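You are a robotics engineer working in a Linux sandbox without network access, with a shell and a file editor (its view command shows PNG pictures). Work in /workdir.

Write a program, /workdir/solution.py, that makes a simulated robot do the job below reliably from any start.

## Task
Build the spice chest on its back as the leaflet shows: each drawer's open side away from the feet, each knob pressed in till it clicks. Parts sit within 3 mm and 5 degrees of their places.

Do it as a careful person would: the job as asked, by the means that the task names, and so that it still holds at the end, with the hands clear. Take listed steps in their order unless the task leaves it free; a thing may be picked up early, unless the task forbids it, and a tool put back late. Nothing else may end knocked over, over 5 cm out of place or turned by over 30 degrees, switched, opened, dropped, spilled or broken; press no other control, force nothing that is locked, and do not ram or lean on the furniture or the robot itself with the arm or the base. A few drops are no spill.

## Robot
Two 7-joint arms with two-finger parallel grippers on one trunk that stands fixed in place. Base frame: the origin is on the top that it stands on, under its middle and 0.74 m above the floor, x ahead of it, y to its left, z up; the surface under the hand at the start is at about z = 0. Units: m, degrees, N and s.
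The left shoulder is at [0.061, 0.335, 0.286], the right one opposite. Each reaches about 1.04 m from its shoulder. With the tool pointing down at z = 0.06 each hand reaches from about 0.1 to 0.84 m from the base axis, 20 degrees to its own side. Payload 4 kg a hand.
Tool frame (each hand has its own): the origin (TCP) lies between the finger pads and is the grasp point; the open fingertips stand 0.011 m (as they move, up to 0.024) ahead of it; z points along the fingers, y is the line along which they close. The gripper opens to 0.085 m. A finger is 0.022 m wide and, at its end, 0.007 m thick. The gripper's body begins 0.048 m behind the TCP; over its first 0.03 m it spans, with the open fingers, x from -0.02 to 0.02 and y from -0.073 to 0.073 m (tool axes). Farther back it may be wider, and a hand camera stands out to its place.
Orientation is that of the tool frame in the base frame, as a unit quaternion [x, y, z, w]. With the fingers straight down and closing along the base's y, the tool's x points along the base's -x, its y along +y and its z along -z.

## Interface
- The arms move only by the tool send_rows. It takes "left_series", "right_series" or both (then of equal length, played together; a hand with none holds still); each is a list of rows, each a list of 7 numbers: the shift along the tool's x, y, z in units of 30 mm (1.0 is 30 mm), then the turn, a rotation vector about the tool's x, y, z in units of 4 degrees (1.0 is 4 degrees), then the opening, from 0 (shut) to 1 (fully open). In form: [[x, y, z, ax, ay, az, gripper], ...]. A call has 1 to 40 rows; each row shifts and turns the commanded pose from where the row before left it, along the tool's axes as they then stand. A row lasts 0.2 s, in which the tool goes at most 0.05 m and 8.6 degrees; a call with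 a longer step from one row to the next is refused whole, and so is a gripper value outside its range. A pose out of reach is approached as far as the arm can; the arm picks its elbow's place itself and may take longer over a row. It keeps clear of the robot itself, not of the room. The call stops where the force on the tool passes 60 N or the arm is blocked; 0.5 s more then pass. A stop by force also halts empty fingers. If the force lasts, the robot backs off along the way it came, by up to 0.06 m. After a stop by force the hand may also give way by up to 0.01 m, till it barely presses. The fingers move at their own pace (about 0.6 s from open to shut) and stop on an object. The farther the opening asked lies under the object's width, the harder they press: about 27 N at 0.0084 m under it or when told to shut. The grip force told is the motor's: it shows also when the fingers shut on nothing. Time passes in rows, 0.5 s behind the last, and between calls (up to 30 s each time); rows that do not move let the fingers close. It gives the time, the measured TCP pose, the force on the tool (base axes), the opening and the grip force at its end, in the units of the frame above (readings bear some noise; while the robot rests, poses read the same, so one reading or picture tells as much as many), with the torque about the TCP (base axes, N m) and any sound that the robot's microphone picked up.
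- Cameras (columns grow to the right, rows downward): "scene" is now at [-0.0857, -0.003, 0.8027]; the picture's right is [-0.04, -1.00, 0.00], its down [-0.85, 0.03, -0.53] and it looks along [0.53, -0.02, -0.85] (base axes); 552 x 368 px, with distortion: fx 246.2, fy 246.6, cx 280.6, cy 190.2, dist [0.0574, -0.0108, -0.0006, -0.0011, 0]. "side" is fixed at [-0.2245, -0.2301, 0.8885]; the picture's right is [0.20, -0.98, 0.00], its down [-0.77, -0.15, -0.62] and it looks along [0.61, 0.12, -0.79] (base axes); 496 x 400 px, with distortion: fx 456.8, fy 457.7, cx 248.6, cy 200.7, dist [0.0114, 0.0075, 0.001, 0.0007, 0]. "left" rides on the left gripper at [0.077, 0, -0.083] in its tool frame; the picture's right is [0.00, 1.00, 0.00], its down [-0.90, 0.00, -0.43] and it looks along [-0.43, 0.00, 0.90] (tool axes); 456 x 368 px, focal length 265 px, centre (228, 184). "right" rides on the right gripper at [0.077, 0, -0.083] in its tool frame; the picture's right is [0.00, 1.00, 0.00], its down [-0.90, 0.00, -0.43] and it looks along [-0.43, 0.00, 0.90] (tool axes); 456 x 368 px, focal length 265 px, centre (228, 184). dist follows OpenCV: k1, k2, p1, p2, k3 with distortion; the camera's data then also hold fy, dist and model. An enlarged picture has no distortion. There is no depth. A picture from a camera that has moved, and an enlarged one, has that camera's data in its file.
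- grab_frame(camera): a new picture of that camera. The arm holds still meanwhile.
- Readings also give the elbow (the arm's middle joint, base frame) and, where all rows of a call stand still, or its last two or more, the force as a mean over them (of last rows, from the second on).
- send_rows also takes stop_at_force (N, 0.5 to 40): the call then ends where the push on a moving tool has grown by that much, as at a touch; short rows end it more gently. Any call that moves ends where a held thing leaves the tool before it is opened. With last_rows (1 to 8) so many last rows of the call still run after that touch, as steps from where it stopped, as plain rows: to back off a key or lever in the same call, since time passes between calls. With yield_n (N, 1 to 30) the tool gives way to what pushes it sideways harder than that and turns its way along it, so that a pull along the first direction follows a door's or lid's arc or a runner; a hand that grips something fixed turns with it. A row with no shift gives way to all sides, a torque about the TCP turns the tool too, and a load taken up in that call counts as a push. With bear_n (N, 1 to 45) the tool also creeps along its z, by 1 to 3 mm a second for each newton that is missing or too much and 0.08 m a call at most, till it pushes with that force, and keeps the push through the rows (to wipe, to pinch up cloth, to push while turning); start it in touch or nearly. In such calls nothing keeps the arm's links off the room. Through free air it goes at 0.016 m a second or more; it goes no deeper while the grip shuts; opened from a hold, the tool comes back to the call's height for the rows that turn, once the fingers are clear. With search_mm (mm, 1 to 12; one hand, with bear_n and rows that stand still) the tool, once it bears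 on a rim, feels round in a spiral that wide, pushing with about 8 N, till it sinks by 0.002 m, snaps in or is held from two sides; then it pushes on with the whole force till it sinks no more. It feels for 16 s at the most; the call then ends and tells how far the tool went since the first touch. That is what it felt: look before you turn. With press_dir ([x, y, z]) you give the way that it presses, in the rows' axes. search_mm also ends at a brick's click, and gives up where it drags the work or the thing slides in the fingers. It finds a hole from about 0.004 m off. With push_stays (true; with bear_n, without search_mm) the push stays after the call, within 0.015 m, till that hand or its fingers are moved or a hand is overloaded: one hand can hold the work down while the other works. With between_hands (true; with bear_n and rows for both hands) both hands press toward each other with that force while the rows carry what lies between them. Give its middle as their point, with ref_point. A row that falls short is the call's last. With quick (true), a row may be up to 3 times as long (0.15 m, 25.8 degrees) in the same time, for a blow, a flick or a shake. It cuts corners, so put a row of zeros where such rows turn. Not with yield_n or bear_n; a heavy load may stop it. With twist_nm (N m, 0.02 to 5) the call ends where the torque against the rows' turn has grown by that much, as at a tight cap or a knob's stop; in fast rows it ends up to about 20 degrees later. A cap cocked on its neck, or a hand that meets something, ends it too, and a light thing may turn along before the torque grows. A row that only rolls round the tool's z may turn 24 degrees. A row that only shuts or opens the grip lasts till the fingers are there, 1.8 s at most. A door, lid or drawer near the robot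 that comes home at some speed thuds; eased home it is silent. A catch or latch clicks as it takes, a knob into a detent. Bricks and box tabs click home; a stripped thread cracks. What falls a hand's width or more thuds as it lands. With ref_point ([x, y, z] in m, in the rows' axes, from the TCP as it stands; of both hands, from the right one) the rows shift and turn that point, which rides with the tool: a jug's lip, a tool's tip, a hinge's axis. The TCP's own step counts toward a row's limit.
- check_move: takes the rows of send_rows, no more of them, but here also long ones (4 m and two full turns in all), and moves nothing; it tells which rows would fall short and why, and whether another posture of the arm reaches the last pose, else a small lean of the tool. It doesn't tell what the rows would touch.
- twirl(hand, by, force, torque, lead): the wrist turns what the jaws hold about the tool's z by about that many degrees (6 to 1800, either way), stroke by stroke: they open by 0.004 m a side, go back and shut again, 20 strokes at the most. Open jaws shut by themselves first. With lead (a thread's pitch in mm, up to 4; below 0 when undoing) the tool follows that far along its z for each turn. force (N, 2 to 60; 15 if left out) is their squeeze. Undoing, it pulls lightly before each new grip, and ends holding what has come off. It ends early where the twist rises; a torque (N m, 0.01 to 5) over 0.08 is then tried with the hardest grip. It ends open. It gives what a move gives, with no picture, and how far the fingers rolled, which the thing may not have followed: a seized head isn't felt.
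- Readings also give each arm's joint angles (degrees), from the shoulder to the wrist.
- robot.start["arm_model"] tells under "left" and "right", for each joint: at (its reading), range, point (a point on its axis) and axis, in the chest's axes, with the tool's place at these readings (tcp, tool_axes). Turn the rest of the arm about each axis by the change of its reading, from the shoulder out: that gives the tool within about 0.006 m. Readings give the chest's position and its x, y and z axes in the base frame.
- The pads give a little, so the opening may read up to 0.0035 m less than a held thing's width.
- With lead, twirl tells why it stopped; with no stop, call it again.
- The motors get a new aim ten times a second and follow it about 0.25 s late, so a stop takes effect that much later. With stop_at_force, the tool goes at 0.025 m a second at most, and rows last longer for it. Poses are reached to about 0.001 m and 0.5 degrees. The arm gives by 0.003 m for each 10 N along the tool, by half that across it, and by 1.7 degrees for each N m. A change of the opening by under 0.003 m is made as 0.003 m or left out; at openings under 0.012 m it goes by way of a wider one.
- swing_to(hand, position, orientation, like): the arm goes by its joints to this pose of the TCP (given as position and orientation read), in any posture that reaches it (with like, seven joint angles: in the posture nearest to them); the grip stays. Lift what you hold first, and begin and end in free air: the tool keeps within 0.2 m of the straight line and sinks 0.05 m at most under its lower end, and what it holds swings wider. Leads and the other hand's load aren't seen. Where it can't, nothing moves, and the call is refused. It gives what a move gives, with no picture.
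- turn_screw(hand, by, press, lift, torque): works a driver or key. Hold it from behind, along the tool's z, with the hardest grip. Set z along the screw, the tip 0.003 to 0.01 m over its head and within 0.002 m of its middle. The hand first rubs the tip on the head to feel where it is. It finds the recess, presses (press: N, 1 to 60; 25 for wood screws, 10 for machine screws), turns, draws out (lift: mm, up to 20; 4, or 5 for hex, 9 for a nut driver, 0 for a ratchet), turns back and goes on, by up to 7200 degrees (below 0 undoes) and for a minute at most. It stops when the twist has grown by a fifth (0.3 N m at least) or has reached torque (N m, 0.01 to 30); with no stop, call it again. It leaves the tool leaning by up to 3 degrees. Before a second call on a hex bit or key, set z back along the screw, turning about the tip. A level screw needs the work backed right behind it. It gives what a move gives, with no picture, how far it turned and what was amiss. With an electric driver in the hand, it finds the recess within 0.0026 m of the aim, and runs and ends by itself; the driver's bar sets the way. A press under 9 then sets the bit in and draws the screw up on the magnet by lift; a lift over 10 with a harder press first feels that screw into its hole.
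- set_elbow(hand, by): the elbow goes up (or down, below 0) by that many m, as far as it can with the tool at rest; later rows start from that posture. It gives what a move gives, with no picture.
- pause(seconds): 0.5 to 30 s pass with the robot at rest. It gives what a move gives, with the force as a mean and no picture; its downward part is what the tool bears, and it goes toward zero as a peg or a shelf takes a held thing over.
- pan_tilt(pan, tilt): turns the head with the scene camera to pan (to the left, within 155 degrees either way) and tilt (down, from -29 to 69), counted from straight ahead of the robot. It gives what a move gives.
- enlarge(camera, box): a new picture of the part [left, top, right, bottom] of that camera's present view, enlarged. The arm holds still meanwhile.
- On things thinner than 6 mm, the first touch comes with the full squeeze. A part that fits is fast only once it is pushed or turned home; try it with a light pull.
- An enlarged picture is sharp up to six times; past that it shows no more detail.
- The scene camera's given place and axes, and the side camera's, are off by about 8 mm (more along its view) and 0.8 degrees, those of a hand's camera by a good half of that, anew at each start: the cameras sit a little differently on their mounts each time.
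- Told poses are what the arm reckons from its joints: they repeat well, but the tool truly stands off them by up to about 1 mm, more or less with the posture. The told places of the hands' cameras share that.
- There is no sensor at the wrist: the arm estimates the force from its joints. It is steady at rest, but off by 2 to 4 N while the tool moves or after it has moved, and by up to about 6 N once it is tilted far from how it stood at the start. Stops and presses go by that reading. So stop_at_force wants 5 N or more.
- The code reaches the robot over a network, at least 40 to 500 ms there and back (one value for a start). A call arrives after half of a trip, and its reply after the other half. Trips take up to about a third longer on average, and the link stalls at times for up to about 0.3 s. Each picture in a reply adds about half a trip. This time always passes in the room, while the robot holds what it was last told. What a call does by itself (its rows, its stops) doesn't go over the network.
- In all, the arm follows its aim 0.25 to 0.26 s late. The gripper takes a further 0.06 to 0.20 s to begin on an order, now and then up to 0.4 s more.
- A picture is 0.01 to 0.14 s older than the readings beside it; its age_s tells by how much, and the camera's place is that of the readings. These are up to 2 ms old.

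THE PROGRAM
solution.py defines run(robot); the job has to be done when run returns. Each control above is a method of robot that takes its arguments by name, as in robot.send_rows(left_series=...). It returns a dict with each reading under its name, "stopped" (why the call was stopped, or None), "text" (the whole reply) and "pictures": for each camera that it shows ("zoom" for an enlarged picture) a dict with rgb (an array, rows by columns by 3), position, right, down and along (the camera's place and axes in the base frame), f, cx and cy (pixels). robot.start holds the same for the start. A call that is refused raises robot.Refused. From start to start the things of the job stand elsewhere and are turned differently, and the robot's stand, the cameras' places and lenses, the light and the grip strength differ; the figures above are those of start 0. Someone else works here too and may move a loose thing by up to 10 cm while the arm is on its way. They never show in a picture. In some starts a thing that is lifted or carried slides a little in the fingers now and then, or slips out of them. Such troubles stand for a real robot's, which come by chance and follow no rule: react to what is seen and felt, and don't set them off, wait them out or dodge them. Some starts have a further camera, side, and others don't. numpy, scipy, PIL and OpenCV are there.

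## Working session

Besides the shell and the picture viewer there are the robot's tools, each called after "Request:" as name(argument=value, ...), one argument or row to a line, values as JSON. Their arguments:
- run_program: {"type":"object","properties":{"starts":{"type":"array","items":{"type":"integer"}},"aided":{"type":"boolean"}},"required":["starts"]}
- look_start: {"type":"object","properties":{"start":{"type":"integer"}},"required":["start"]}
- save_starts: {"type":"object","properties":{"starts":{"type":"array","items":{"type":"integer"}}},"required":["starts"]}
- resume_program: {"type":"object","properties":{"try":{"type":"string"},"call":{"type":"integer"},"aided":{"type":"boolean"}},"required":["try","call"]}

Start 0 reads:
clock: 0.0
left_position: [0.5355, 0.0926, 0.2787]
left_orientation: [-0.001, 1.0, 0.0, 0.001]
left_force: [0.0, 0.0, 0.0]
left_torque: [0.0, 0.0, 0.0]
left_opening: 0.0851
left_finger_force: 0.1
left_joint angles: [10.2, 35.3, -31.1, 67.5, 17.5, 81.7, 140.9]
left_elbow: [0.2971, 0.2943, 0.6309]
right_position: [0.3839, -0.2545, 0.3698]
right_orientation: [0.001, 1.0, 0.001, 0.0]
right_force: [0.0, 0.0, 0.0]
right_torque: [0.0, 0.0, 0.0]
right_opening: 0.0851
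right_finger_force: 0.1
right_joint angles: [122.1, -27.3, 76.8, 93.9, 26.5, 92.5, 134.3]
right_elbow: [0.1679, -0.483, 0.6631]
chest position: [0.0002, -0.0001, 0.2859]
chest axes: [[1.0, 0.0, 0.0], [0.0, 1.0, 0.0], [0.0, 0.0, 1.0]]
head pan, tilt: [-2.3, 58.0]
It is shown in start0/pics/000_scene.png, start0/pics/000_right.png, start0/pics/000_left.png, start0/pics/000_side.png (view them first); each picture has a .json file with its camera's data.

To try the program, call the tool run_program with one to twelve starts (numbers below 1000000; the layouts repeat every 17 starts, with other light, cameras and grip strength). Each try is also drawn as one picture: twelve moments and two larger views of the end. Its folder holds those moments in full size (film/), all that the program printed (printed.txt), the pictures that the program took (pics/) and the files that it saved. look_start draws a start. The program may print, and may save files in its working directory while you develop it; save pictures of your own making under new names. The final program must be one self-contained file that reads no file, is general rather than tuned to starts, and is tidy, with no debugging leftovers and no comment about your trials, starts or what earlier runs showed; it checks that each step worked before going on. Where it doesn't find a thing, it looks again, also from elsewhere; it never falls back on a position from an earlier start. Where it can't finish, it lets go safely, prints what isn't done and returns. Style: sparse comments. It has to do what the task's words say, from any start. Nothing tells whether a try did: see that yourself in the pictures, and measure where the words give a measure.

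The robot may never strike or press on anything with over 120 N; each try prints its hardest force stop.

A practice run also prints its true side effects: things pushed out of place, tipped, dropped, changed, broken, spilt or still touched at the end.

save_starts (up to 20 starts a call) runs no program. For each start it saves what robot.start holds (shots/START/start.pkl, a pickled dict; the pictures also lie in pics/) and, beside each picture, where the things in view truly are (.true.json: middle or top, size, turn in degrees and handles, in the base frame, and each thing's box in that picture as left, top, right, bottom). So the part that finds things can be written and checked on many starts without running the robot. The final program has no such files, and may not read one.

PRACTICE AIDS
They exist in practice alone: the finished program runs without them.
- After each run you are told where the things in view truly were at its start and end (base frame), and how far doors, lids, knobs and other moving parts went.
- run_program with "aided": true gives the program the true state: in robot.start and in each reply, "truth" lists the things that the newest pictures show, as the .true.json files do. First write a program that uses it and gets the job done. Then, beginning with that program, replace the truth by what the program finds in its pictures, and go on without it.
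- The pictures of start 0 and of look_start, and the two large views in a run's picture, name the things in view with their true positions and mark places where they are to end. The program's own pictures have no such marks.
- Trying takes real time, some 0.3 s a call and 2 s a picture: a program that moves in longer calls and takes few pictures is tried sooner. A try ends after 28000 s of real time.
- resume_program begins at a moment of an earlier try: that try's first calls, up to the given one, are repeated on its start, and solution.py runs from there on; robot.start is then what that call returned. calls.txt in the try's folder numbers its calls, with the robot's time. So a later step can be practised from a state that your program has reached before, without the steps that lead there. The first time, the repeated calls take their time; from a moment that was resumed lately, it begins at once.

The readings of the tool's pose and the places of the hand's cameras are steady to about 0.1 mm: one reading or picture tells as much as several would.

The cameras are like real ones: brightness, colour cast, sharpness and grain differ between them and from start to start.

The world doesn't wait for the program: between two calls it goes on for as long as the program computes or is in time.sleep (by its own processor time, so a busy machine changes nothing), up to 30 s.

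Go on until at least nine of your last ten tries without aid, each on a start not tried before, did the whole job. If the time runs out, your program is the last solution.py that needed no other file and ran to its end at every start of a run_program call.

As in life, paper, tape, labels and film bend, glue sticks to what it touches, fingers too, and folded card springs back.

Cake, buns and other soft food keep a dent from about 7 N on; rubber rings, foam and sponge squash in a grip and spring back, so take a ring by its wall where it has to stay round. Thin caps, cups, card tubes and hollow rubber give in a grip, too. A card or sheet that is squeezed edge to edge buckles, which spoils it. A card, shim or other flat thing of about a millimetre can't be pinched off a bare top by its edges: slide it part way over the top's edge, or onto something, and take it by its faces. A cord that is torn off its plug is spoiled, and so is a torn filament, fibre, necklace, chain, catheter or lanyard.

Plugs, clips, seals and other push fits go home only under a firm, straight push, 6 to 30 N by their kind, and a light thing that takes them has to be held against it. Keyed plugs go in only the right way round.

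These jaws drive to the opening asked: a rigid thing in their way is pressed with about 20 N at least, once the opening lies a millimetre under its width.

```bash
cd /workdir; ls -laR . | head -60; cat start0/pics/*.json; nproc; free -g; python3 -c "import cv2, scipy, numpy; print(cv2.__version__, scipy.__version__, numpy.__version__)"
```

```text
.:
total 16
drwxr-xr-x  4 agent agent 4096 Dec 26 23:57 .
drwxr-xr-x 22 root  root  4096 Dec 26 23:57 ..
drwxr-xr-x  2 agent agent 4096 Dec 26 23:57 pics
drwxr-xr-x  3 agent agent 4096 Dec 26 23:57 start0

./pics:
total 8
drwxr-xr-x 2 agent agent 4096 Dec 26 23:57 .
drwxr-xr-x 4 agent agent 4096 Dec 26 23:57 ..

./start0:
total 12
drwxr-xr-x 3 agent agent 4096 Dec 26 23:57 .
drwxr-xr-x 4 agent agent 4096 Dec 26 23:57 ..
drwxr-xr-x 2 agent agent 4096 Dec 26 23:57 pics

./start0/pics:
total 1160
drwxr-xr-x 2 agent agent   4096 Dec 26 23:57 .
drwxr-xr-x 3 agent agent   4096 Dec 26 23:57 ..
-rw-r--r-- 1 agent agent    197 Jan  1  1970 000_left.json
-rw-r--r-- 1 agent agent 250222 Jan  1  1970 000_left.png
-rw-r--r-- 1 agent agent    196 Jan  1  1970 000_right.json
-rw-r--r-- 1 agent agent 251309 Jan  1  1970 000_right.png
-rw-r--r-- 1 agent agent    280 Jan  1  1970 000_scene.json
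-rw-r--r-- 1 agent agent 319351 Jan  1  1970 000_scene.png
-rw-r--r-- 1 agent agent    274 Jan  1  1970 000_side.json
-rw-r--r-- 1 agent agent 334996 Jan  1  1970 000_side.png
{"position": [0.4588, 0.0926, 0.3618], "right": [-0.0004, 1.0, -0.0007], "down": [0.9018, 0.0007, 0.4322], "along": [0.4322, -0.0005, -0.9018], "f": 265.2, "cx": 228.0, "cy": 184.0, "age_s": 0.034}{"position": [0.3071, -0.2542, 0.4527], "right": [0.0018, 1.0, 0.0013], "down": [0.9017, -0.0022, 0.4322], "along": [0.4322, 0.0004, -0.9017], "f": 265.2, "cx": 228.0, "cy": 184.0, "age_s": 0.028}{"position": [-0.0857, -0.003, 0.8027], "right": [-0.0404, -0.9992, 0.0], "down": [-0.8478, 0.0342, -0.5292], "along": [0.5288, -0.0214, -0.8485], "f": 246.2, "cx": 280.6, "cy": 190.2, "fy": 246.6, "dist": [0.0574, -0.0108, -0.0006, -0.0011, 0], "model": "radial", "age_s": 0.037}{"position": [-0.2245, -0.2301, 0.8885], "right": [0.1974, -0.9803, 0.0], "down": [-0.7695, -0.155, -0.6195], "along": [0.6073, 0.1223, -0.785], "f": 456.8, "cx": 248.6, "cy": 200.7, "fy": 457.7, "dist": [0.0114, 0.0075, 0.001, 0.0007, 0], "model": "radial", "age_s": 0.049}2
               total        used        free      shared  buff/cache   available
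Mem:               3           0           3           0           0           3
Swap:              0           0           0
4.12.0 1.16.1 2.3.5
```

View /workdir/start0/pics/000_scene.png

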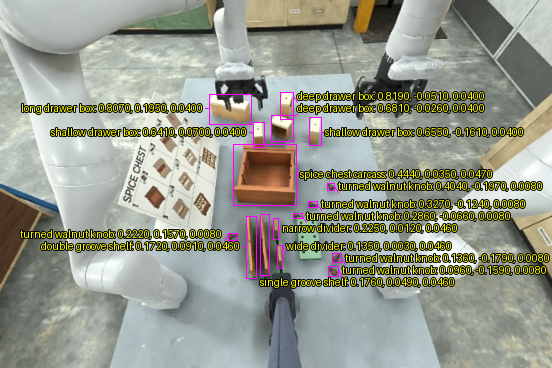

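View /workdir/start0/pics/000_right.png

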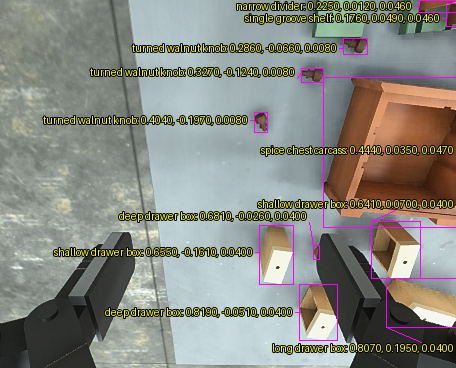

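View /workdir/start0/pics/000_left.png

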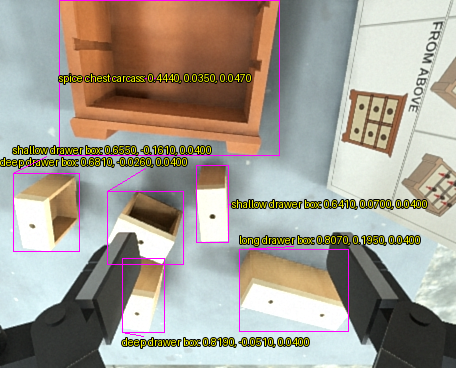

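View /workdir/start0/pics/000_side.png

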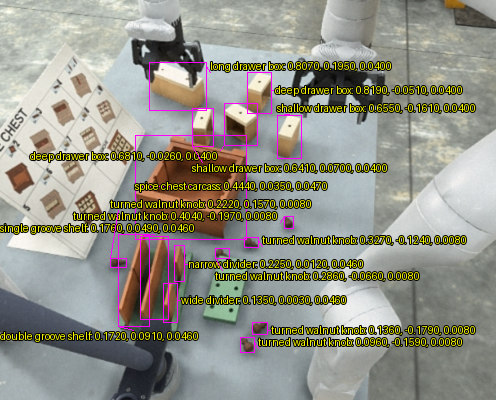

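Request:
save_starts(
  starts=[0,1,2,3,4,5,6,7,8,9,10,11,12,13,14,15,16],
)

```text
shots/0: start.pkl, pics/000_scene.true.json, pics/000_right.true.json, pics/000_left.true.json, pics/000_side.true.json
shots/1: start.pkl, pics/000_scene.true.json, pics/000_right.true.json, pics/000_left.true.json, pics/000_side.true.json
shots/2: start.pkl, pics/000_scene.true.json, pics/000_right.true.json, pics/000_left.true.json, pics/000_side.true.json
shots/3: start.pkl, pics/000_scene.true.json, pics/000_right.true.json, pics/000_left.true.json, pics/000_side.true.json
shots/4: start.pkl, pics/000_scene.true.json, pics/000_right.true.json, pics/000_left.true.json, pics/000_side.true.json
shots/5: start.pkl, pics/000_scene.true.json, pics/000_right.true.json, pics/000_left.true.json, pics/000_side.true.json
shots/6: start.pkl, pics/000_scene.true.json, pics/000_right.true.json, pics/000_left.true.json, pics/000_side.true.json
shots/7: start.pkl, pics/000_scene.true.json, pics/000_right.true.json, pics/000_left.true.json, pics/000_side.true.json
shots/8: start.pkl, pics/000_scene.true.json, pics/000_right.true.json, pics/000_left.true.json, pics/000_side.true.json
shots/9: start.pkl, pics/000_scene.true.json, pics/000_right.true.json, pics/000_left.true.json, pics/000_side.true.json
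shots/10: start.pkl, pics/000_scene.true.json, pics/000_right.true.json, pics/000_left.true.json, pics/000_side.true.json
shots/11: start.pkl, pics/000_scene.true.json, pics/000_right.true.json, pics/000_left.true.json, pics/000_side.true.json
shots/12: start.pkl, pics/000_scene.true.json, pics/000_right.true.json, pics/000_left.true.json, pics/000_side.true.json
shots/13: start.pkl, pics/000_scene.true.json, pics/000_right.true.json, pics/000_left.true.json, pics/000_side.true.json
shots/14: start.pkl, pics/000_scene.true.json, pics/000_right.true.json, pics/000_left.true.json, pics/000_side.true.json
shots/15: start.pkl, pics/000_scene.true.json, pics/000_right.true.json, pics/000_left.true.json, pics/000_side.true.json
shots/16: start.pkl, pics/000_scene.true.json, pics/000_right.true.json, pics/000_left.true.json, pics/000_side.true.json
```

```bash
cd /workdir; ls -R shots/0; cat shots/0/pics/000_scene.true.json; echo; python3 -c "
import pickle
d=pickle.load(open('shots/0/start.pkl','rb'))
for k,v in d.items():
    if k=='pictures':
        for c,p in v.items(): print(c,{a:(b if a!='rgb' else b.shape) for a,b in p.items()})
    else: print(k,v)
"
```

```text
shots/0:
pics
start.pkl

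shots/0/pics:
000_left.json
000_left.png
000_left.true.json
000_right.json
000_right.png
000_right.true.json
000_scene.json
000_scene.png
000_scene.true.json
000_side.json
000_side.png
000_side.true.json
{"time_s": 0.0, "things": [{"name": "spice chest carcass", "centre": [0.444, 0.035, 0.047], "size": [0.208, 0.203, 0.094], "yaw": 84.0, "tilt": 0, "foot_top_z": [0.0, 0.094], "box": [233, 144, 296, 205]}, {"name": "single groove shelf", "centre": [0.176, 0.049, 0.046], "size": [0.173, 0.008, 0.08], "yaw": 5.0, "tilt": 0, "foot_top_z": [0.006, 0.086], "box": [260, 214, 269, 275]}, {"name": "double groove shelf", "centre": [0.172, 0.091, 0.046], "size": [0.173, 0.008, 0.08], "yaw": 5.0, "tilt": 0, "foot_top_z": [0.006, 0.086], "box": [246, 216, 256, 278]}, {"name": "wide divider", "centre": [0.135, 0.003, 0.046], "size": [0.048, 0.008, 0.08], "yaw": 5.0, "tilt": 0, "foot_top_z": [0.006, 0.086], "box": [277, 245, 282, 268]}, {"name": "narrow divider", "centre": [0.225, 0.012, 0.046], "size": [0.04, 0.008, 0.08], "yaw": 5.0, "tilt": 0, "foot_top_z": [0.006, 0.086], "box": [273, 218, 278, 239]}, {"name": "long drawer box", "centre": [0.807, 0.195, 0.04], "size": [0.165, 0.051, 0.08], "yaw": -110.0, "tilt": 0, "foot_top_z": [0.0, 0.08], "box": [209, 94, 251, 124]}, {"name": "deep drawer box", "centre": [0.681, -0.026, 0.04], "size": [0.078, 0.043, 0.08], "yaw": 61.0, "tilt": 0, "foot_top_z": [0.0, 0.08], "box": [271, 115, 293, 141]}, {"name": "deep drawer box", "centre": [0.819, -0.051, 0.04], "size": [0.078, 0.043, 0.08], "yaw": 167.0, "tilt": 0, "foot_top_z": [0.0, 0.08], "box": [280, 92, 293, 119]}, {"name": "shallow drawer box", "centre": [0.641, 0.07, 0.04], "size": [0.078, 0.035, 0.08], "yaw": -178.0, "tilt": 0, "foot_top_z": [0.0, 0.08], "box": [253, 122, 264, 147]}, {"name":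 "shallow drawer box", "centre": [0.655, -0.161, 0.04], "size": [0.078, 0.035, 0.08], "yaw": -10.0, "tilt": 0, "foot_top_z": [0.0, 0.08], "box": [309, 117, 321, 145]}, {"name": "turned walnut knob", "centre": [0.327, -0.124, 0.008], "size": [0.02, 0.02, 0.032], "yaw": -148.0, "tilt": 78, "foot_top_z": [-0.007, 0.024], "box": [308, 201, 317, 207]}, {"name": "turned walnut knob", "centre": [0.136, -0.179, 0.008], "size": [0.02, 0.02, 0.032], "yaw": -98.0, "tilt": 78, "foot_top_z": [-0.007, 0.024], "box": [332, 253, 341, 262]}, {"name": "turned walnut knob", "centre": [0.404, -0.197, 0.008], "size": [0.02, 0.02, 0.032], "yaw": -27.0, "tilt": 78, "foot_top_z": [-0.007, 0.024], "box": [327, 183, 334, 190]}, {"name": "turned walnut knob", "centre": [0.286, -0.066, 0.008], "size": [0.02, 0.02, 0.032], "yaw": -134.0, "tilt": 77, "foot_top_z": [-0.006, 0.023], "box": [293, 213, 302, 218]}, {"name": "turned walnut knob", "centre": [0.222, 0.157, 0.008], "size": [0.02, 0.02, 0.032], "yaw": -122.0, "tilt": 78, "foot_top_z": [-0.007, 0.024], "box": [228, 233, 237, 240]}, {"name": "turned walnut knob", "centre": [0.096, -0.159, 0.008], "size": [0.02, 0.02, 0.032], "yaw": -6.0, "tilt": 78, "foot_top_z": [-0.007, 0.024], "box": [328, 266, 338, 276]}]}
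stopped None
text clock: 0.0
left_position: [0.5355, 0.0926, 0.2787]
left_orientation: [-0.001, 1.0, 0.0, 0.001]
left_force: [0.0, 0.0, 0.0]
left_torque: [0.0, 0.0, 0.0]
left_opening: 0.0851
left_finger_force: 0.1
left_joint angles: [10.2, 35.3, -31.1, 67.5, 17.5, 81.7, 140.9]
left_elbow: [0.2971, 0.2943, 0.6309]
right_position: [0.3839, -0.2545, 0.3698]
right_orientation: [0.001, 1.0, 0.001, 0.0]
right_force: [0.0, 0.0, 0.0]
right_torque: [0.0, 0.0, 0.0]
right_opening: 0.0851
right_finger_force: 0.1
right_joint angles: [122.1, -27.3, 76.8, 93.9, 26.5, 92.5, 134.3]
right_elbow: [0.1679, -0.483, 0.6631]
chest position: [0.0002, -0.0001, 0.2859]
chest axes: [[1.0, 0.0, 0.0], [0.0, 1.0, 0.0], [0.0, 0.0, 1.0]]
head pan, tilt: [-2.3, 58.0]
clock 0.0
left_position [0.5355, 0.0926, 0.2787]
left_orientation [-0.001, 1.0, 0.0, 0.001]
left_force [0.0, 0.0, 0.0]
left_torque [0.0, 0.0, 0.0]
left_opening 0.0851
left_finger_force 0.1
left_joint angles [10.2, 35.3, -31.1, 67.5, 17.5, 81.7, 140.9]
left_elbow [0.2971, 0.2943, 0.6309]
right_position [0.3839, -0.2545, 0.3698]
right_orientation [0.001, 1.0, 0.001, 0.0]
right_force [0.0, 0.0, 0.0]
right_torque [0.0, 0.0, 0.0]
right_opening 0.0851
right_finger_force 0.1
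right_joint angles [122.1, -27.3, 76.8, 93.9, 26.5, 92.5, 134.3]
right_elbow [0.1679, -0.483, 0.6631]
chest position [0.0002, -0.0001, 0.2859]
chest axes [[1.0, 0.0, 0.0], [0.0, 1.0, 0.0], [0.0, 0.0, 1.0]]
head pan, tilt [-2.3, 58.0]
scene {'position': array([-0.0857, -0.003 ,  0.8027]), 'right': array([-0.0404, -0.9992,  0.    ]), 'down': array([-0.8478,  0.0342, -0.5292]), 'along': array([ 0.5288, -0.0214, -0.8485]), 'f': 246.2, 'cx': 280.6, 'cy': 190.2, 'fy': 246.6, 'dist': array([ 0.0574, -0.0108, -0.0006, -0.0011,  0.    ]), 'model': 'radial', 'age_s': 0.037, 'rgb': (368, 552, 3)}
right {'position': array([ 0.3071, -0.2542,  0.4527]), 'right': array([0.0018, 1.    , 0.0013]), 'down': array([ 0.9017, -0.0022,  0.4322]), 'along': array([ 4.322e-01,  4.000e-04, -9.017e-01]), 'f': 265.2, 'cx': 228.0, 'cy': 184.0, 'age_s': 0.028, 'rgb': (368, 456, 3)}
left {'position': array([0.4588, 0.0926, 0.3618]), 'right': array([-4.e-04,  1.e+00, -7.e-04]), 'down': array([9.018e-01, 7.000e-04, 4.322e-01]), 'along': array([ 4.322e-01, -5.000e-04, -9.018e-01]), 'f': 265.2, 'cx': 228.0, 'cy': 184.0, 'age_s': 0.034, 'rgb': (368, 456, 3)}
side {'position': array([-0.2245, -0.2301,  0.8885]), 'right': array([ 0.1974, -0.9803,  0.    ]), 'down': array([-0.7695, -0.155 , -0.6195]), 'along': array([ 0.6073,  0.1223, -0.785 ]), 'f': 456.8, 'cx': 248.6, 'cy': 200.7, 'fy': 457.7, 'dist': array([0.0114, 0.0075, 0.001 , 0.0007, 0.    ]), 'model': 'radial', 'age_s': 0.049, 'rgb': (400, 496, 3)}
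arm_model {'left': {'at': [10.23, 35.26, -31.07, 67.45, 17.53, 81.69, 140.92], 'range': [[-175.0, 175.0], [-126.0, 126.0], [-175.0, 175.0], [2.0, 145.0], [-175.0, 175.0], [-117.0, 117.0], [-175.0, 175.0]], 'point': [[0.06, 0.33, -0.1283], [0.061, 0.3353, 0.0], [0.1816, 0.32, 0.1718], [0.2975, 0.2935, 0.3455], [0.4541, 0.1588, 0.3175], [0.5355, 0.0927, 0.3023], [0.5355, 0.0924, 0.1349]], 'axis': [[0.0, 0.0, -1.0], [0.1775, 0.9841, 0.0], [0.5681, -0.1025, 0.8166], [0.5668, 0.7682, -0.2979], [0.769, -0.623, -0.1435], [0.6295, 0.777, 0.0002], [0.001, -0.0005, -1.0]], 'slides': [False, False, False, False, False, False, False], 'tcp': [0.5357, 0.0924, -0.0072], 'tool_axes': [[-1.0, -0.001, -0.001], [-0.001, 1.0, -0.0005], [0.001, -0.0005, -1.0]]}, 'right': {'at': [122.07, -27.29, 76.8, 93.87, 26.51, 92.46, 134.35], 'range': [[-175.0, 175.0], [-126.0, 126.0], [-175.0, 175.0], [2.0, 145.0], [-175.0, 175.0], [-117.0, 117.0], [-175.0, 175.0]], 'point': [[0.06, -0.33, -0.1283], [0.0646, -0.3271, 0.0], [0.1212, -0.4055, 0.187], [0.1682, -0.4833, 0.3768], [0.3098, -0.3307, 0.3889], [0.3837, -0.255, 0.3937], [0.3837, -0.2546, 0.2262]], 'axis': [[0.0, 0.0, 1.0], [-0.8474, -0.5309, 0.0], [-0.2434, 0.3885, -0.8887], [-0.6529, 0.612, 0.4464], [-0.6992, -0.7135, -0.0445], [-0.7142, 0.6999, 0.0005], [-0.0008, -0.0015, 1.0]], 'slides': [False, False, False, False, False, False, False], 'tcp': [0.3839, -0.2544, 0.0842], 'tool_axes': [[-1.0, 0.0013, -0.0008], [0.0013, 1.0, 0.0015], [0.0008, 0.0015, -1.0]]}}
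```

```bash
cd /workdir; cat > summ.py <<'E'
import json,glob,pickle
for s in range(17):
    d=pickle.load(open(f'shots/{s}/start.pkl','rb'))
    print('---',s,d['left_position'],d['right_position'],d['head pan, tilt'],list(d['pictures']),d['pictures']['scene']['position'],d['chest position'])
    t=json.load(open(f'shots/{s}/pics/000_scene.true.json'))['things']
    for x in t: print('  ',x['name'][:14],x['centre'],x['size'] if 'knob' not in x['name'] else '',x['yaw'],x['tilt'])
E
python3 summ.py | head -90
python3 -c "
from PIL import Image
ims=[Image.open(f'/workdir/shots/{s}/pics/000_scene.png').crop((100,60,452,330)).resize((528,405),Image.LANCZOS) for s in range(17)]
for k in range(2):
    W=Image.new('RGB',(528*3,405*3))
    for i,im in enumerate(ims[9*k:9*k+9]): W.paste(im,((i%3)*528,(i//3)*405))
    W.save(f'/tmp/m{k}.png')
"
```

```text
--- 0 [0.5355, 0.0926, 0.2787] [0.3839, -0.2545, 0.3698] [-2.3, 58.0] ['scene', 'right', 'left', 'side'] [-0.0857 -0.003   0.8027] [0.0002, -0.0001, 0.2859]
   spice chest ca [0.444, 0.035, 0.047] [0.208, 0.203, 0.094] 84.0 0
   single groove  [0.176, 0.049, 0.046] [0.173, 0.008, 0.08] 5.0 0
   double groove  [0.172, 0.091, 0.046] [0.173, 0.008, 0.08] 5.0 0
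   wide divider [0.135, 0.003, 0.046] [0.048, 0.008, 0.08] 5.0 0
   narrow divider [0.225, 0.012, 0.046] [0.04, 0.008, 0.08] 5.0 0
   long drawer bo [0.807, 0.195, 0.04] [0.165, 0.051, 0.08] -110.0 0
   deep drawer bo [0.681, -0.026, 0.04] [0.078, 0.043, 0.08] 61.0 0
   deep drawer bo [0.819, -0.051, 0.04] [0.078, 0.043, 0.08] 167.0 0
   shallow drawer [0.641, 0.07, 0.04] [0.078, 0.035, 0.08] -178.0 0
   shallow drawer [0.655, -0.161, 0.04] [0.078, 0.035, 0.08] -10.0 0
   turned walnut  [0.327, -0.124, 0.008]  -148.0 78
   turned walnut  [0.136, -0.179, 0.008]  -98.0 78
   turned walnut  [0.404, -0.197, 0.008]  -27.0 78
   turned walnut  [0.286, -0.066, 0.008]  -134.0 77
   turned walnut  [0.222, 0.157, 0.008]  -122.0 78
   turned walnut  [0.096, -0.159, 0.008]  -6.0 78
--- 1 [0.4492, 0.098, 0.2845] [0.4206, -0.1856, 0.3498] [-1.8, 56.7] ['scene', 'right', 'left', 'side'] [-0.0839 -0.0024  0.8046] [0.0001, -0.0001, 0.2858]
   spice chest ca [0.47, -0.004, 0.047] [0.208, 0.203, 0.094] 0.0 0
   single groove  [0.182, 0.079, 0.046] [0.173, 0.008, 0.08] -15.0 0
   double groove  [0.193, 0.12, 0.046] [0.173, 0.008, 0.08] -15.0 0
   wide divider [0.128, 0.05, 0.046] [0.048, 0.008, 0.08] -15.0 0
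   narrow divider [0.215, 0.027, 0.046] [0.04, 0.008, 0.08] -15.0 0
   long drawer bo [0.696, -0.022, 0.04] [0.165, 0.051, 0.08] -59.0 0
   deep drawer bo [0.851, -0.115, 0.04] [0.078, 0.043, 0.08] 149.0 0
   deep drawer bo [0.726, -0.234, 0.04] [0.078, 0.043, 0.08] -102.0 0
   shallow drawer [0.431, -0.217, 0.04] [0.078, 0.035, 0.08] -96.0 0
   shallow drawer [0.884, 0.048, 0.04] [0.078, 0.035, 0.08] -76.0 0
   turned walnut  [0.335, 0.092, 0.008]  -139.0 78
   turned walnut  [0.362, -0.19, 0.008]  -152.0 78
   turned walnut  [0.108, -0.088, 0.008]  -152.0 78
   turned walnut  [0.305, -0.065, 0.009]  157.0 85
   turned walnut  [0.32, -0.153, 0.008]  38.0 78
   turned walnut  [0.273, -0.216, 0.008]  -130.0 78
--- 2 [0.4066, 0.422, 0.2932] [0.3759, 0.0051, 0.3252] [22.6, 59.6] ['scene', 'right', 'left', 'side'] [-0.0931  0.0278  0.8008] [-0.0002, -0.0001, 0.2857]
   spice chest ca [0.207, 0.16, 0.047] [0.208, 0.203, 0.094] 7.0 0
   single groove  [0.435, 0.497, 0.046] [0.173, 0.008, 0.08] -82.0 0
   double groove  [0.477, 0.502, 0.046] [0.173, 0.008, 0.08] -82.0 0
   wide divider [0.387, 0.536, 0.046] [0.048, 0.008, 0.08] -82.0 0
   narrow divider [0.399, 0.447, 0.046] [0.04, 0.008, 0.08] -82.0 0
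   long drawer bo [0.175, -0.058, 0.04] [0.165, 0.051, 0.08] -104.0 0
   deep drawer bo [0.41, 0.113, 0.04] [0.078, 0.043, 0.08] 93.0 0
   deep drawer bo [0.288, -0.04, 0.04] [0.078, 0.043, 0.08] -69.0 0
   shallow drawer [0.438, -0.05, 0.04] [0.078, 0.035, 0.08] 11.0 0
   shallow drawer [0.375, -0.21, 0.04] [0.078, 0.035, 0.08] -78.0 0
   turned walnut  [0.157, 0.543, 0.008]  94.0 78
   turned walnut  [0.239, 0.361, 0.008]  -5.0 78
   turned walnut  [0.385, 0.303, 0.008]  -56.0 78
   turned walnut  [0.105, 0.511, 0.008]  74.0 78
   turned walnut  [0.122, 0.423, 0.008]  -37.0 78
   turned walnut  [0.377, 0.357, 0.008]  131.0 78
--- 3 [0.4233, 0.6223, 0.2762] [0.3717, 0.0582, 0.3344] [21.6, 63.2] ['scene', 'right', 'left', 'side'] [-0.0972  0.0249  0.7964] [0.0, -0.0, 0.2857]
   spice chest ca [0.274, 0.23, 0.047] [0.208, 0.203, 0.094] -81.0 0
   single groove  [0.399, 0.493, 0.046] [0.173, 0.008, 0.08] -88.0 0
   double groove  [0.441, 0.495, 0.046] [0.173, 0.008, 0.08] -88.0 0
   wide divider [0.355, 0.537, 0.046] [0.048, 0.008, 0.08] -88.0 0
   narrow divider [0.359, 0.447, 0.046] [0.04, 0.008, 0.08] -88.0 0
   long drawer bo [0.17, -0.063, 0.04] [0.165, 0.051, 0.08] 67.0 0
   deep drawer bo [0.47, 0.196, 0.04] [0.078, 0.043, 0.08] -33.0 0
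   deep drawer bo [0.288, -0.186, 0.04] [0.078, 0.043, 0.08] 142.0 0
   shallow drawer [0.366, -0.01, 0.04] [0.078, 0.035, 0.08] -45.0 0
   shallow drawer [0.473, -0.078, 0.04] [0.078, 0.035, 0.08] 26.0 0
   turned walnut  [0.133, 0.541, 0.008]  136.0 78
   turned walnut  [0.184, 0.597, 0.008]  -83.0 78
   turned walnut  [0.205, 0.392, 0.008]  132.0 78
   turned walnut  [0.306, 0.627, 0.008]  25.0 78
   turned walnut  [0.457, 0.368, 0.008]  -27.0 78
   turned walnut  [0.126, 0.238, 0.008]  -109.0 78
--- 4 [0.3912, 0.4904, 0.3662] [0.3712, 0.0612, 0.293] [20.8, 63.9] ['scene', 'right', 'left', 'side'] [-0.0977  0.0237  0.7956] [0.0, 0.0001, 0.2858]
   spice chest ca [0.296, 0.23, 0.047] [0.208, 0.203, 0.094] -90.0 0
   single groove  [0.321, 0.496, 0.046] [0.173, 0.008, 0.08] -92.0 0
   double groove  [0.363, 0.494, 0.046] [0.173, 0.008, 0.08] -92.0 0
   wide divider [0.281, 0.542, 0.046] [0.048, 0.008, 0.08] -92.0 0
   narrow divider [0.277, 0.453, 0.046] [0.04, 0.008, 0.08] -92.0 0
   long drawer bo [0.135, 0.012, 0.04] [0.165, 0.051, 0.08] -72.0 0
   deep drawer bo [0.296, 0.003, 0.04] [0.078, 0.043, 0.08] -23.0 0
   deep drawer bo [0.51, 0.034, 0.04] [0.078, 0.043, 0.08] 14.0 0
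   shallow drawer [0.444, 0.18, 0.04] [0.078, 0.035, 0.08] -111.0 0
   shallow drawer [0.522, -0.121, 0.04] [0.078, 0.035, 0.08] 31.0 0
   turned walnut  [0.187, 0.632, 0.008]  -50.0 78
   turned walnut  [0.437, 0.445, 0.008]  98.0 78
   turned walnut  [0.176, 0.312, 0.008]  -45.0 78
   turned walnut  [0.094, 0.397, 0.008]  -158.0 78
   turned walnut  [0.124, 0.511, 0.008]  171.0 78
   turned walnut  [0.121, 0.593, 0.008]  121.0 78
--- 5 [0.4235, 0.5311, 0.2734] [0.3763, 0.0156, 0.2969] [25.4, 63.4] ['scene', 'right', 'left', 'side'] [-0.0991  0.029   0.7962] [-0.0002, -0.0002, 0.2857]
   spice chest ca [0.275, 0.141, 0.047] [0.208, 0.203, 0.094] 178.0 0
   single groove  [0.393, 0.458, 0.046] [0.173, 0.008, 0.08] -104.0 0
   double groove  [0.434, 0.448, 0.046] [0.173, 0.008, 0.08] -104.0 0
   wide divider [0.363, 0.511, 0.046] [0.048, 0.008, 0.08] -104.0 0Traceback (most recent call last):
  File "/workdir/summ.py", line 6, in <module>
    for x in t: print('  ',x['name'][:14],x['centre'],x['size'] if 'knob' not in x['name'] else '',x['yaw'],x['tilt'])
                ~~~~~^^^^^^^^^^^^^^^^^^^^^^^^^^^^^^^^^^^^^^^^^^^^^^^^^^^^^^^^^^^^^^^^^^^^^^^^^^^^^^^^^^^^^^^^^^^^^^^^^
BrokenPipeError: [Errno 32] Broken pipe
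```

View /tmp/m0.png

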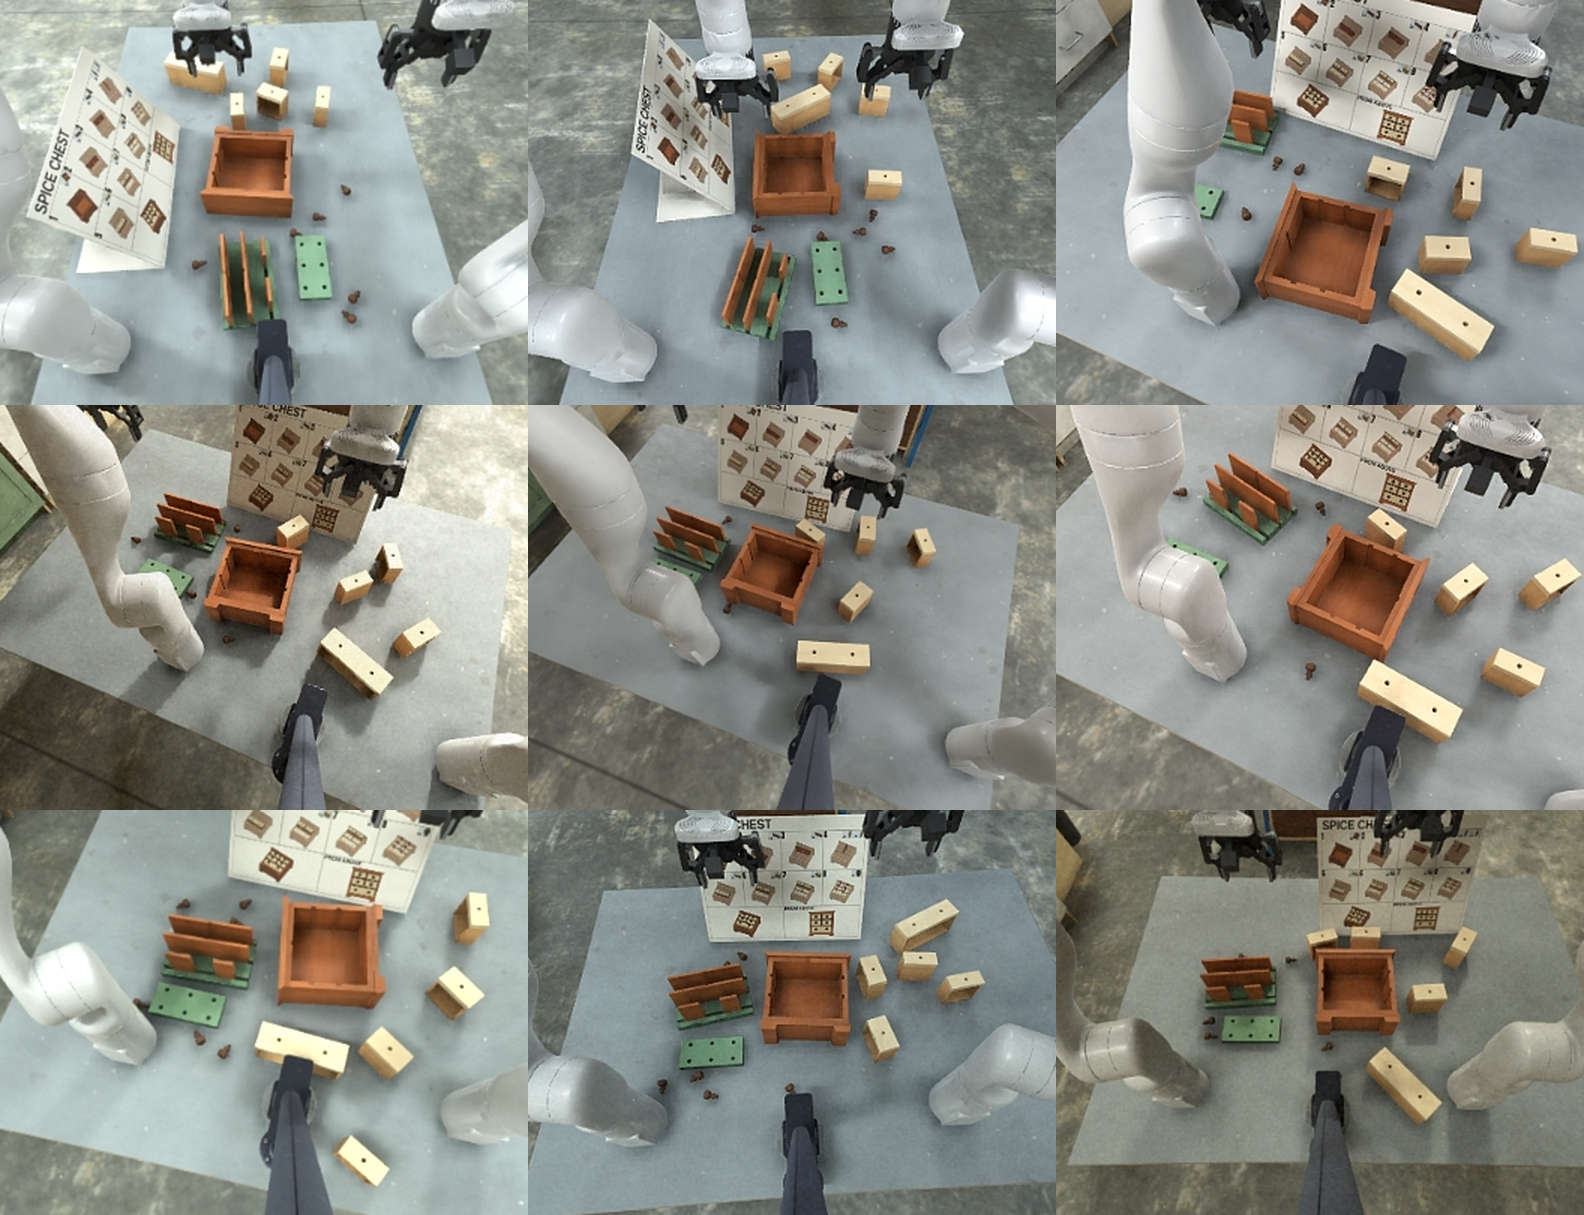

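View /tmp/m1.png

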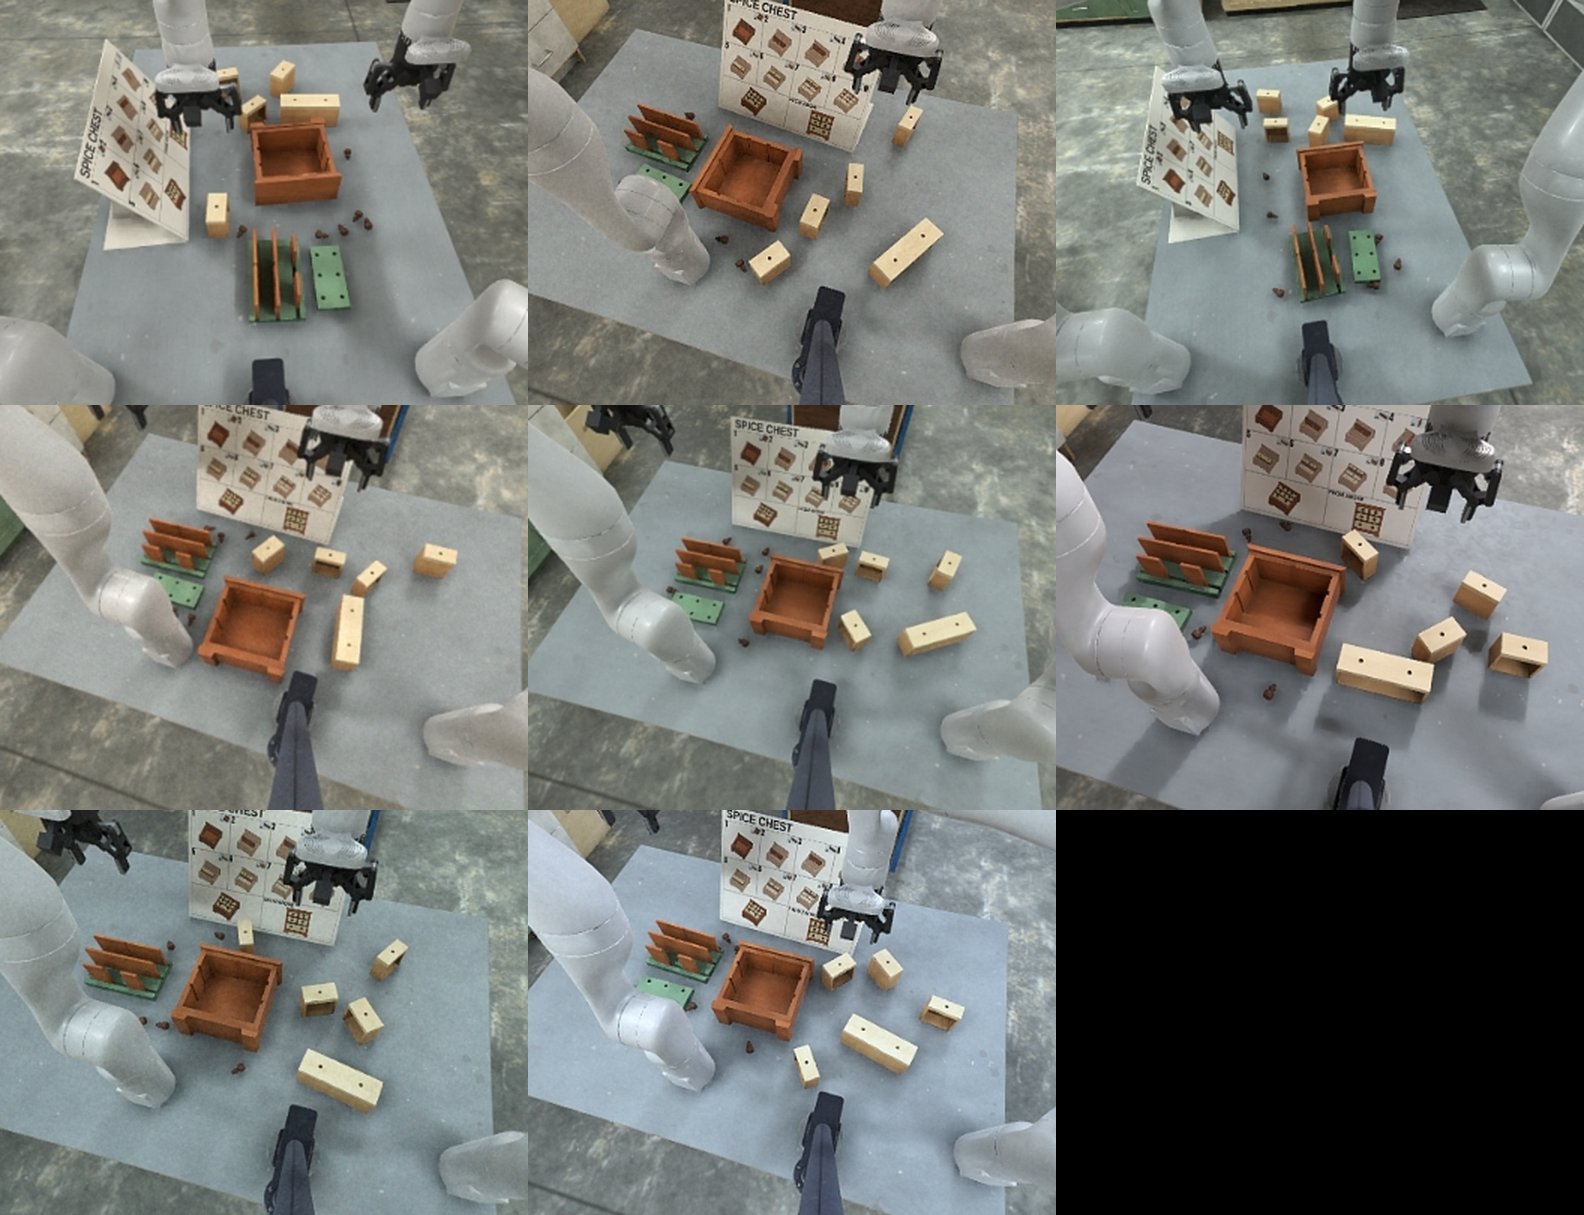

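```bash
cd /workdir; python3 summ.py > /tmp/summ.txt; grep -E '^---|spice|single' /tmp/summ.txt | cut -c1-150; grep -A17 -e '--- 7 ' /tmp/summ.txt
cat > solution.py <<'E'
import numpy as np
from scipy.spatial.transform import Rotation as Rot
from PIL import Image

def pose(r, h):
    return np.array(r[h+'_position']), Rot.from_quat(r[h+'_orientation'])

def rows_to(p0, R0, p1, R1, g, step=0.04, ang=8):
    rv = (R0.inv()*R1).as_rotvec()
    n = int(max(1, np.ceil(np.linalg.norm(p1-p0)/step), np.ceil(np.degrees(np.linalg.norm(rv))/ang)))
    out = []
    for i in range(n):
        R = R0*Rot.from_rotvec(rv*i/n)
        out.append(list(R.inv().apply((p1-p0)/n)/0.03)+list(np.degrees(rv)/n/4)+[g])
    return [[float(x) for x in r] for r in out]

def down(yaw):
    return Rot.from_euler('z', yaw, degrees=True)*Rot.from_quat([0,1,0,0])

def run(robot):
    r = robot.start
    def go(h, p, R, g=1):
        nonlocal r
        p0, R0 = pose(r, h)
        r = robot.send_rows(**{h+'_series': rows_to(p0, R0, np.array(p, float), R, g)})
        print(r['text'], list(r.get('pictures', {})))
    def save(res, cam, name):
        Image.fromarray(res['pictures'][cam]['rgb']).save(name+'.png')
        print(name, {k: (v if k != 'rgb' else v.shape) for k, v in res['pictures'][cam].items()})
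    go('left', [0.3, 0.5, 0.3], down(0))
    go('right', [0.3, -0.4, 0.3], down(0))
    r = robot.pan_tilt(pan=0, tilt=45)
    print(r['text'], list(r.get('pictures', {})))
    save(robot.grab_frame(camera='scene'), 'scene', 'a')
    for i, b in enumerate([[200, 60, 350, 200], [210, 80, 290, 140], [270, 80, 350, 140], [210, 120, 290, 180], [270, 120, 350, 180]]):
        save(robot.enlarge(camera='scene', box=b), 'zoom', 'z%d' % i)
E
```

```text
--- 0 [0.5355, 0.0926, 0.2787] [0.3839, -0.2545, 0.3698] [-2.3, 58.0] ['scene', 'right', 'left', 'side'] [-0.0857 -0.003   0.8027] [0.0002, -0.0001, 0
   spice chest ca [0.444, 0.035, 0.047] [0.208, 0.203, 0.094] 84.0 0
   single groove  [0.176, 0.049, 0.046] [0.173, 0.008, 0.08] 5.0 0
--- 1 [0.4492, 0.098, 0.2845] [0.4206, -0.1856, 0.3498] [-1.8, 56.7] ['scene', 'right', 'left', 'side'] [-0.0839 -0.0024  0.8046] [0.0001, -0.0001, 0.
   spice chest ca [0.47, -0.004, 0.047] [0.208, 0.203, 0.094] 0.0 0
   single groove  [0.182, 0.079, 0.046] [0.173, 0.008, 0.08] -15.0 0
--- 2 [0.4066, 0.422, 0.2932] [0.3759, 0.0051, 0.3252] [22.6, 59.6] ['scene', 'right', 'left', 'side'] [-0.0931  0.0278  0.8008] [-0.0002, -0.0001, 0.
   spice chest ca [0.207, 0.16, 0.047] [0.208, 0.203, 0.094] 7.0 0
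   single groove  [0.435, 0.497, 0.046] [0.173, 0.008, 0.08] -82.0 0
--- 3 [0.4233, 0.6223, 0.2762] [0.3717, 0.0582, 0.3344] [21.6, 63.2] ['scene', 'right', 'left', 'side'] [-0.0972  0.0249  0.7964] [0.0, -0.0, 0.2857]
   spice chest ca [0.274, 0.23, 0.047] [0.208, 0.203, 0.094] -81.0 0
   single groove  [0.399, 0.493, 0.046] [0.173, 0.008, 0.08] -88.0 0
--- 4 [0.3912, 0.4904, 0.3662] [0.3712, 0.0612, 0.293] [20.8, 63.9] ['scene', 'right', 'left', 'side'] [-0.0977  0.0237  0.7956] [0.0, 0.0001, 0.2858]
   spice chest ca [0.296, 0.23, 0.047] [0.208, 0.203, 0.094] -90.0 0
   single groove  [0.321, 0.496, 0.046] [0.173, 0.008, 0.08] -92.0 0
--- 5 [0.4235, 0.5311, 0.2734] [0.3763, 0.0156, 0.2969] [25.4, 63.4] ['scene', 'right', 'left', 'side'] [-0.0991  0.029   0.7962] [-0.0002, -0.0002, 0
   spice chest ca [0.275, 0.141, 0.047] [0.208, 0.203, 0.094] 178.0 0
   single groove  [0.393, 0.458, 0.046] [0.173, 0.008, 0.08] -104.0 0
--- 6 [0.4875, 0.3136, 0.283] [0.3673, -0.0804, 0.3589] [12.0, 68.8] ['scene', 'right', 'left', 'side'] [-0.1016  0.0124  0.7902] [-0.0001, 0.0001, 0.
   spice chest ca [0.315, -0.019, 0.047] [0.208, 0.203, 0.094] 9.0 0
   single groove  [0.27, 0.228, 0.046] [0.173, 0.008, 0.08] -87.0 0
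--- 7 [0.4465, 0.1099, 0.2977] [0.4123, -0.203, 0.3734] [-3.0, 62.6] ['scene', 'right', 'left', 'side'] [-0.0916 -0.0036  0.7971] [0.0, -0.0002, 0.285
   spice chest ca [0.314, -0.033, 0.047] [0.208, 0.203, 0.094] -96.0 0
   single groove  [0.343, 0.199, 0.046] [0.173, 0.008, 0.08] -80.0 0
--- 8 [0.4292, 0.1645, 0.3003] [0.4337, -0.1535, 0.3562] [0.4, 64.2] ['scene', 'right', 'left', 'side'] [-9.380e-02  4.000e-04  7.952e-01] [-0.0001, -
   spice chest ca [0.296, -0.07, 0.047] [0.208, 0.203, 0.094] -90.0 0
   single groove  [0.329, 0.237, 0.046] [0.173, 0.008, 0.08] -85.0 0
--- 9 [0.4493, 0.0963, 0.2898] [0.4693, -0.275, 0.3066] [-2.8, 54.6] ['scene', 'right', 'left', 'side'] [-0.0814 -0.0038  0.8074] [-0.0, -0.0001, 0.28
   spice chest ca [0.564, -0.091, 0.047] [0.208, 0.203, 0.094] 93.0 0
   single groove  [0.258, -0.028, 0.046] [0.173, 0.008, 0.08] -1.0 0
--- 10 [0.1647, 0.6536, 0.3441] [0.3758, 0.0073, 0.3351] [17.7, 62.9] ['scene', 'right', 'left', 'side'] [-0.0952  0.0207  0.7968] [-0.0, 0.0001, 0.28
   spice chest ca [0.293, 0.261, 0.047] [0.208, 0.203, 0.094] -4.0 0
   single groove  [0.348, 0.53, 0.046] [0.173, 0.008, 0.08] -94.0 0
--- 11 [0.4388, 0.1364, 0.3424] [0.4279, -0.167, 0.3559] [-9.5, 55.7] ['scene', 'right', 'left', 'side'] [-0.0837 -0.0128  0.8059] [-0.0002, 0.0003, 0
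   spice chest ca [0.474, -0.12, 0.047] [0.208, 0.203, 0.094] -90.0 0
   single groove  [0.241, -0.026, 0.046] [0.173, 0.008, 0.08] 3.0 0
--- 12 [0.3865, 0.4937, 0.3553] [0.3725, 0.0504, 0.35] [17.9, 64.7] ['scene', 'right', 'left', 'side'] [-0.0977  0.0202  0.7946] [0.0, 0.0001, 0.2857]
   spice chest ca [0.152, 0.15, 0.047] [0.208, 0.203, 0.094] -87.0 0
   single groove  [0.318, 0.431, 0.046] [0.173, 0.008, 0.08] -87.0 0
--- 13 [0.407, 0.4761, 0.3507] [0.3744, 0.0339, 0.3486] [14.7, 61.5] ['scene', 'right', 'left', 'side'] [-0.0924  0.0177  0.7984] [0.0001, -0.0001, 0.
   spice chest ca [0.279, 0.119, 0.047] [0.208, 0.203, 0.094] -91.0 0
   single groove  [0.335, 0.4, 0.046] [0.173, 0.008, 0.08] -89.0 0
--- 14 [0.3892, 0.5106, 0.3602] [0.3763, 0.0033, 0.3125] [17.6, 60.7] ['scene', 'right', 'left', 'side'] [-0.0923  0.0214  0.7994] [-0.0001, 0.0, 0.28
   spice chest ca [0.28, 0.235, 0.047] [0.208, 0.203, 0.094] -89.0 0
   single groove  [0.339, 0.481, 0.046] [0.173, 0.008, 0.08] -86.0 0
--- 15 [0.3891, 0.4919, 0.2952] [0.3733, 0.0472, 0.3227] [15.4, 62.1] ['scene', 'right', 'left', 'side'] [-0.0933  0.0184  0.7976] [0.0001, 0.0, 0.285
   spice chest ca [0.293, 0.227, 0.047] [0.208, 0.203, 0.094] -90.0 0
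   single groove  [0.315, 0.507, 0.046] [0.173, 0.008, 0.08] -90.0 0
--- 16 [0.4028, 0.5055, 0.3768] [0.3735, 0.0466, 0.2492] [16.5, 63.4] ['scene', 'right', 'left', 'side'] [-0.0954  0.0192  0.7962] [0.0, -0.0, 0.2859]
   spice chest ca [0.296, 0.23, 0.047] [0.208, 0.203, 0.094] -90.0 0
   single groove  [0.355, 0.494, 0.046] [0.173, 0.008, 0.08] -93.0 0
--- 7 [0.4465, 0.1099, 0.2977] [0.4123, -0.203, 0.3734] [-3.0, 62.6] ['scene', 'right', 'left', 'side'] [-0.0916 -0.0036  0.7971] [0.0, -0.0002, 0.2856]
   spice chest ca [0.314, -0.033, 0.047] [0.208, 0.203, 0.094] -96.0 0
   single groove  [0.343, 0.199, 0.046] [0.173, 0.008, 0.08] -80.0 0
   double groove  [0.384, 0.207, 0.046] [0.173, 0.008, 0.08] -80.0 0
   wide divider [0.293, 0.237, 0.046] [0.048, 0.008, 0.08] -80.0 0
   narrow divider [0.309, 0.148, 0.046] [0.04, 0.008, 0.08] -80.0 0
   long drawer bo [0.511, -0.359, 0.04] [0.165, 0.051, 0.08] 116.0 0
   deep drawer bo [0.2, -0.193, 0.04] [0.078, 0.043, 0.08] 14.0 0
   deep drawer bo [0.365, -0.196, 0.04] [0.078, 0.043, 0.08] 11.0 0
   shallow drawer [0.39, -0.315, 0.04] [0.078, 0.035, 0.08] -95.0 0
   shallow drawer [0.322, -0.405, 0.04] [0.078, 0.035, 0.08] 98.0 0
   turned walnut  [0.133, 0.302, 0.008]  130.0 78
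   turned walnut  [0.479, 0.132, 0.008]  -10.0 78
   turned walnut  [0.104, 0.015, 0.008]  158.0 78
   turned walnut  [0.446, 0.163, 0.008]  -177.0 78
   turned walnut  [0.149, 0.228, 0.008]  68.0 78
   turned walnut  [0.106, 0.193, 0.008]  -154.0 78
--- 8 [0.4292, 0.1645, 0.3003] [0.4337, -0.1535, 0.3562] [0.4, 64.2] ['scene', 'right', 'left', 'side'] [-9.380e-02  4.000e-04  7.952e-01] [-0.0001, -0.0002, 0.286]
```

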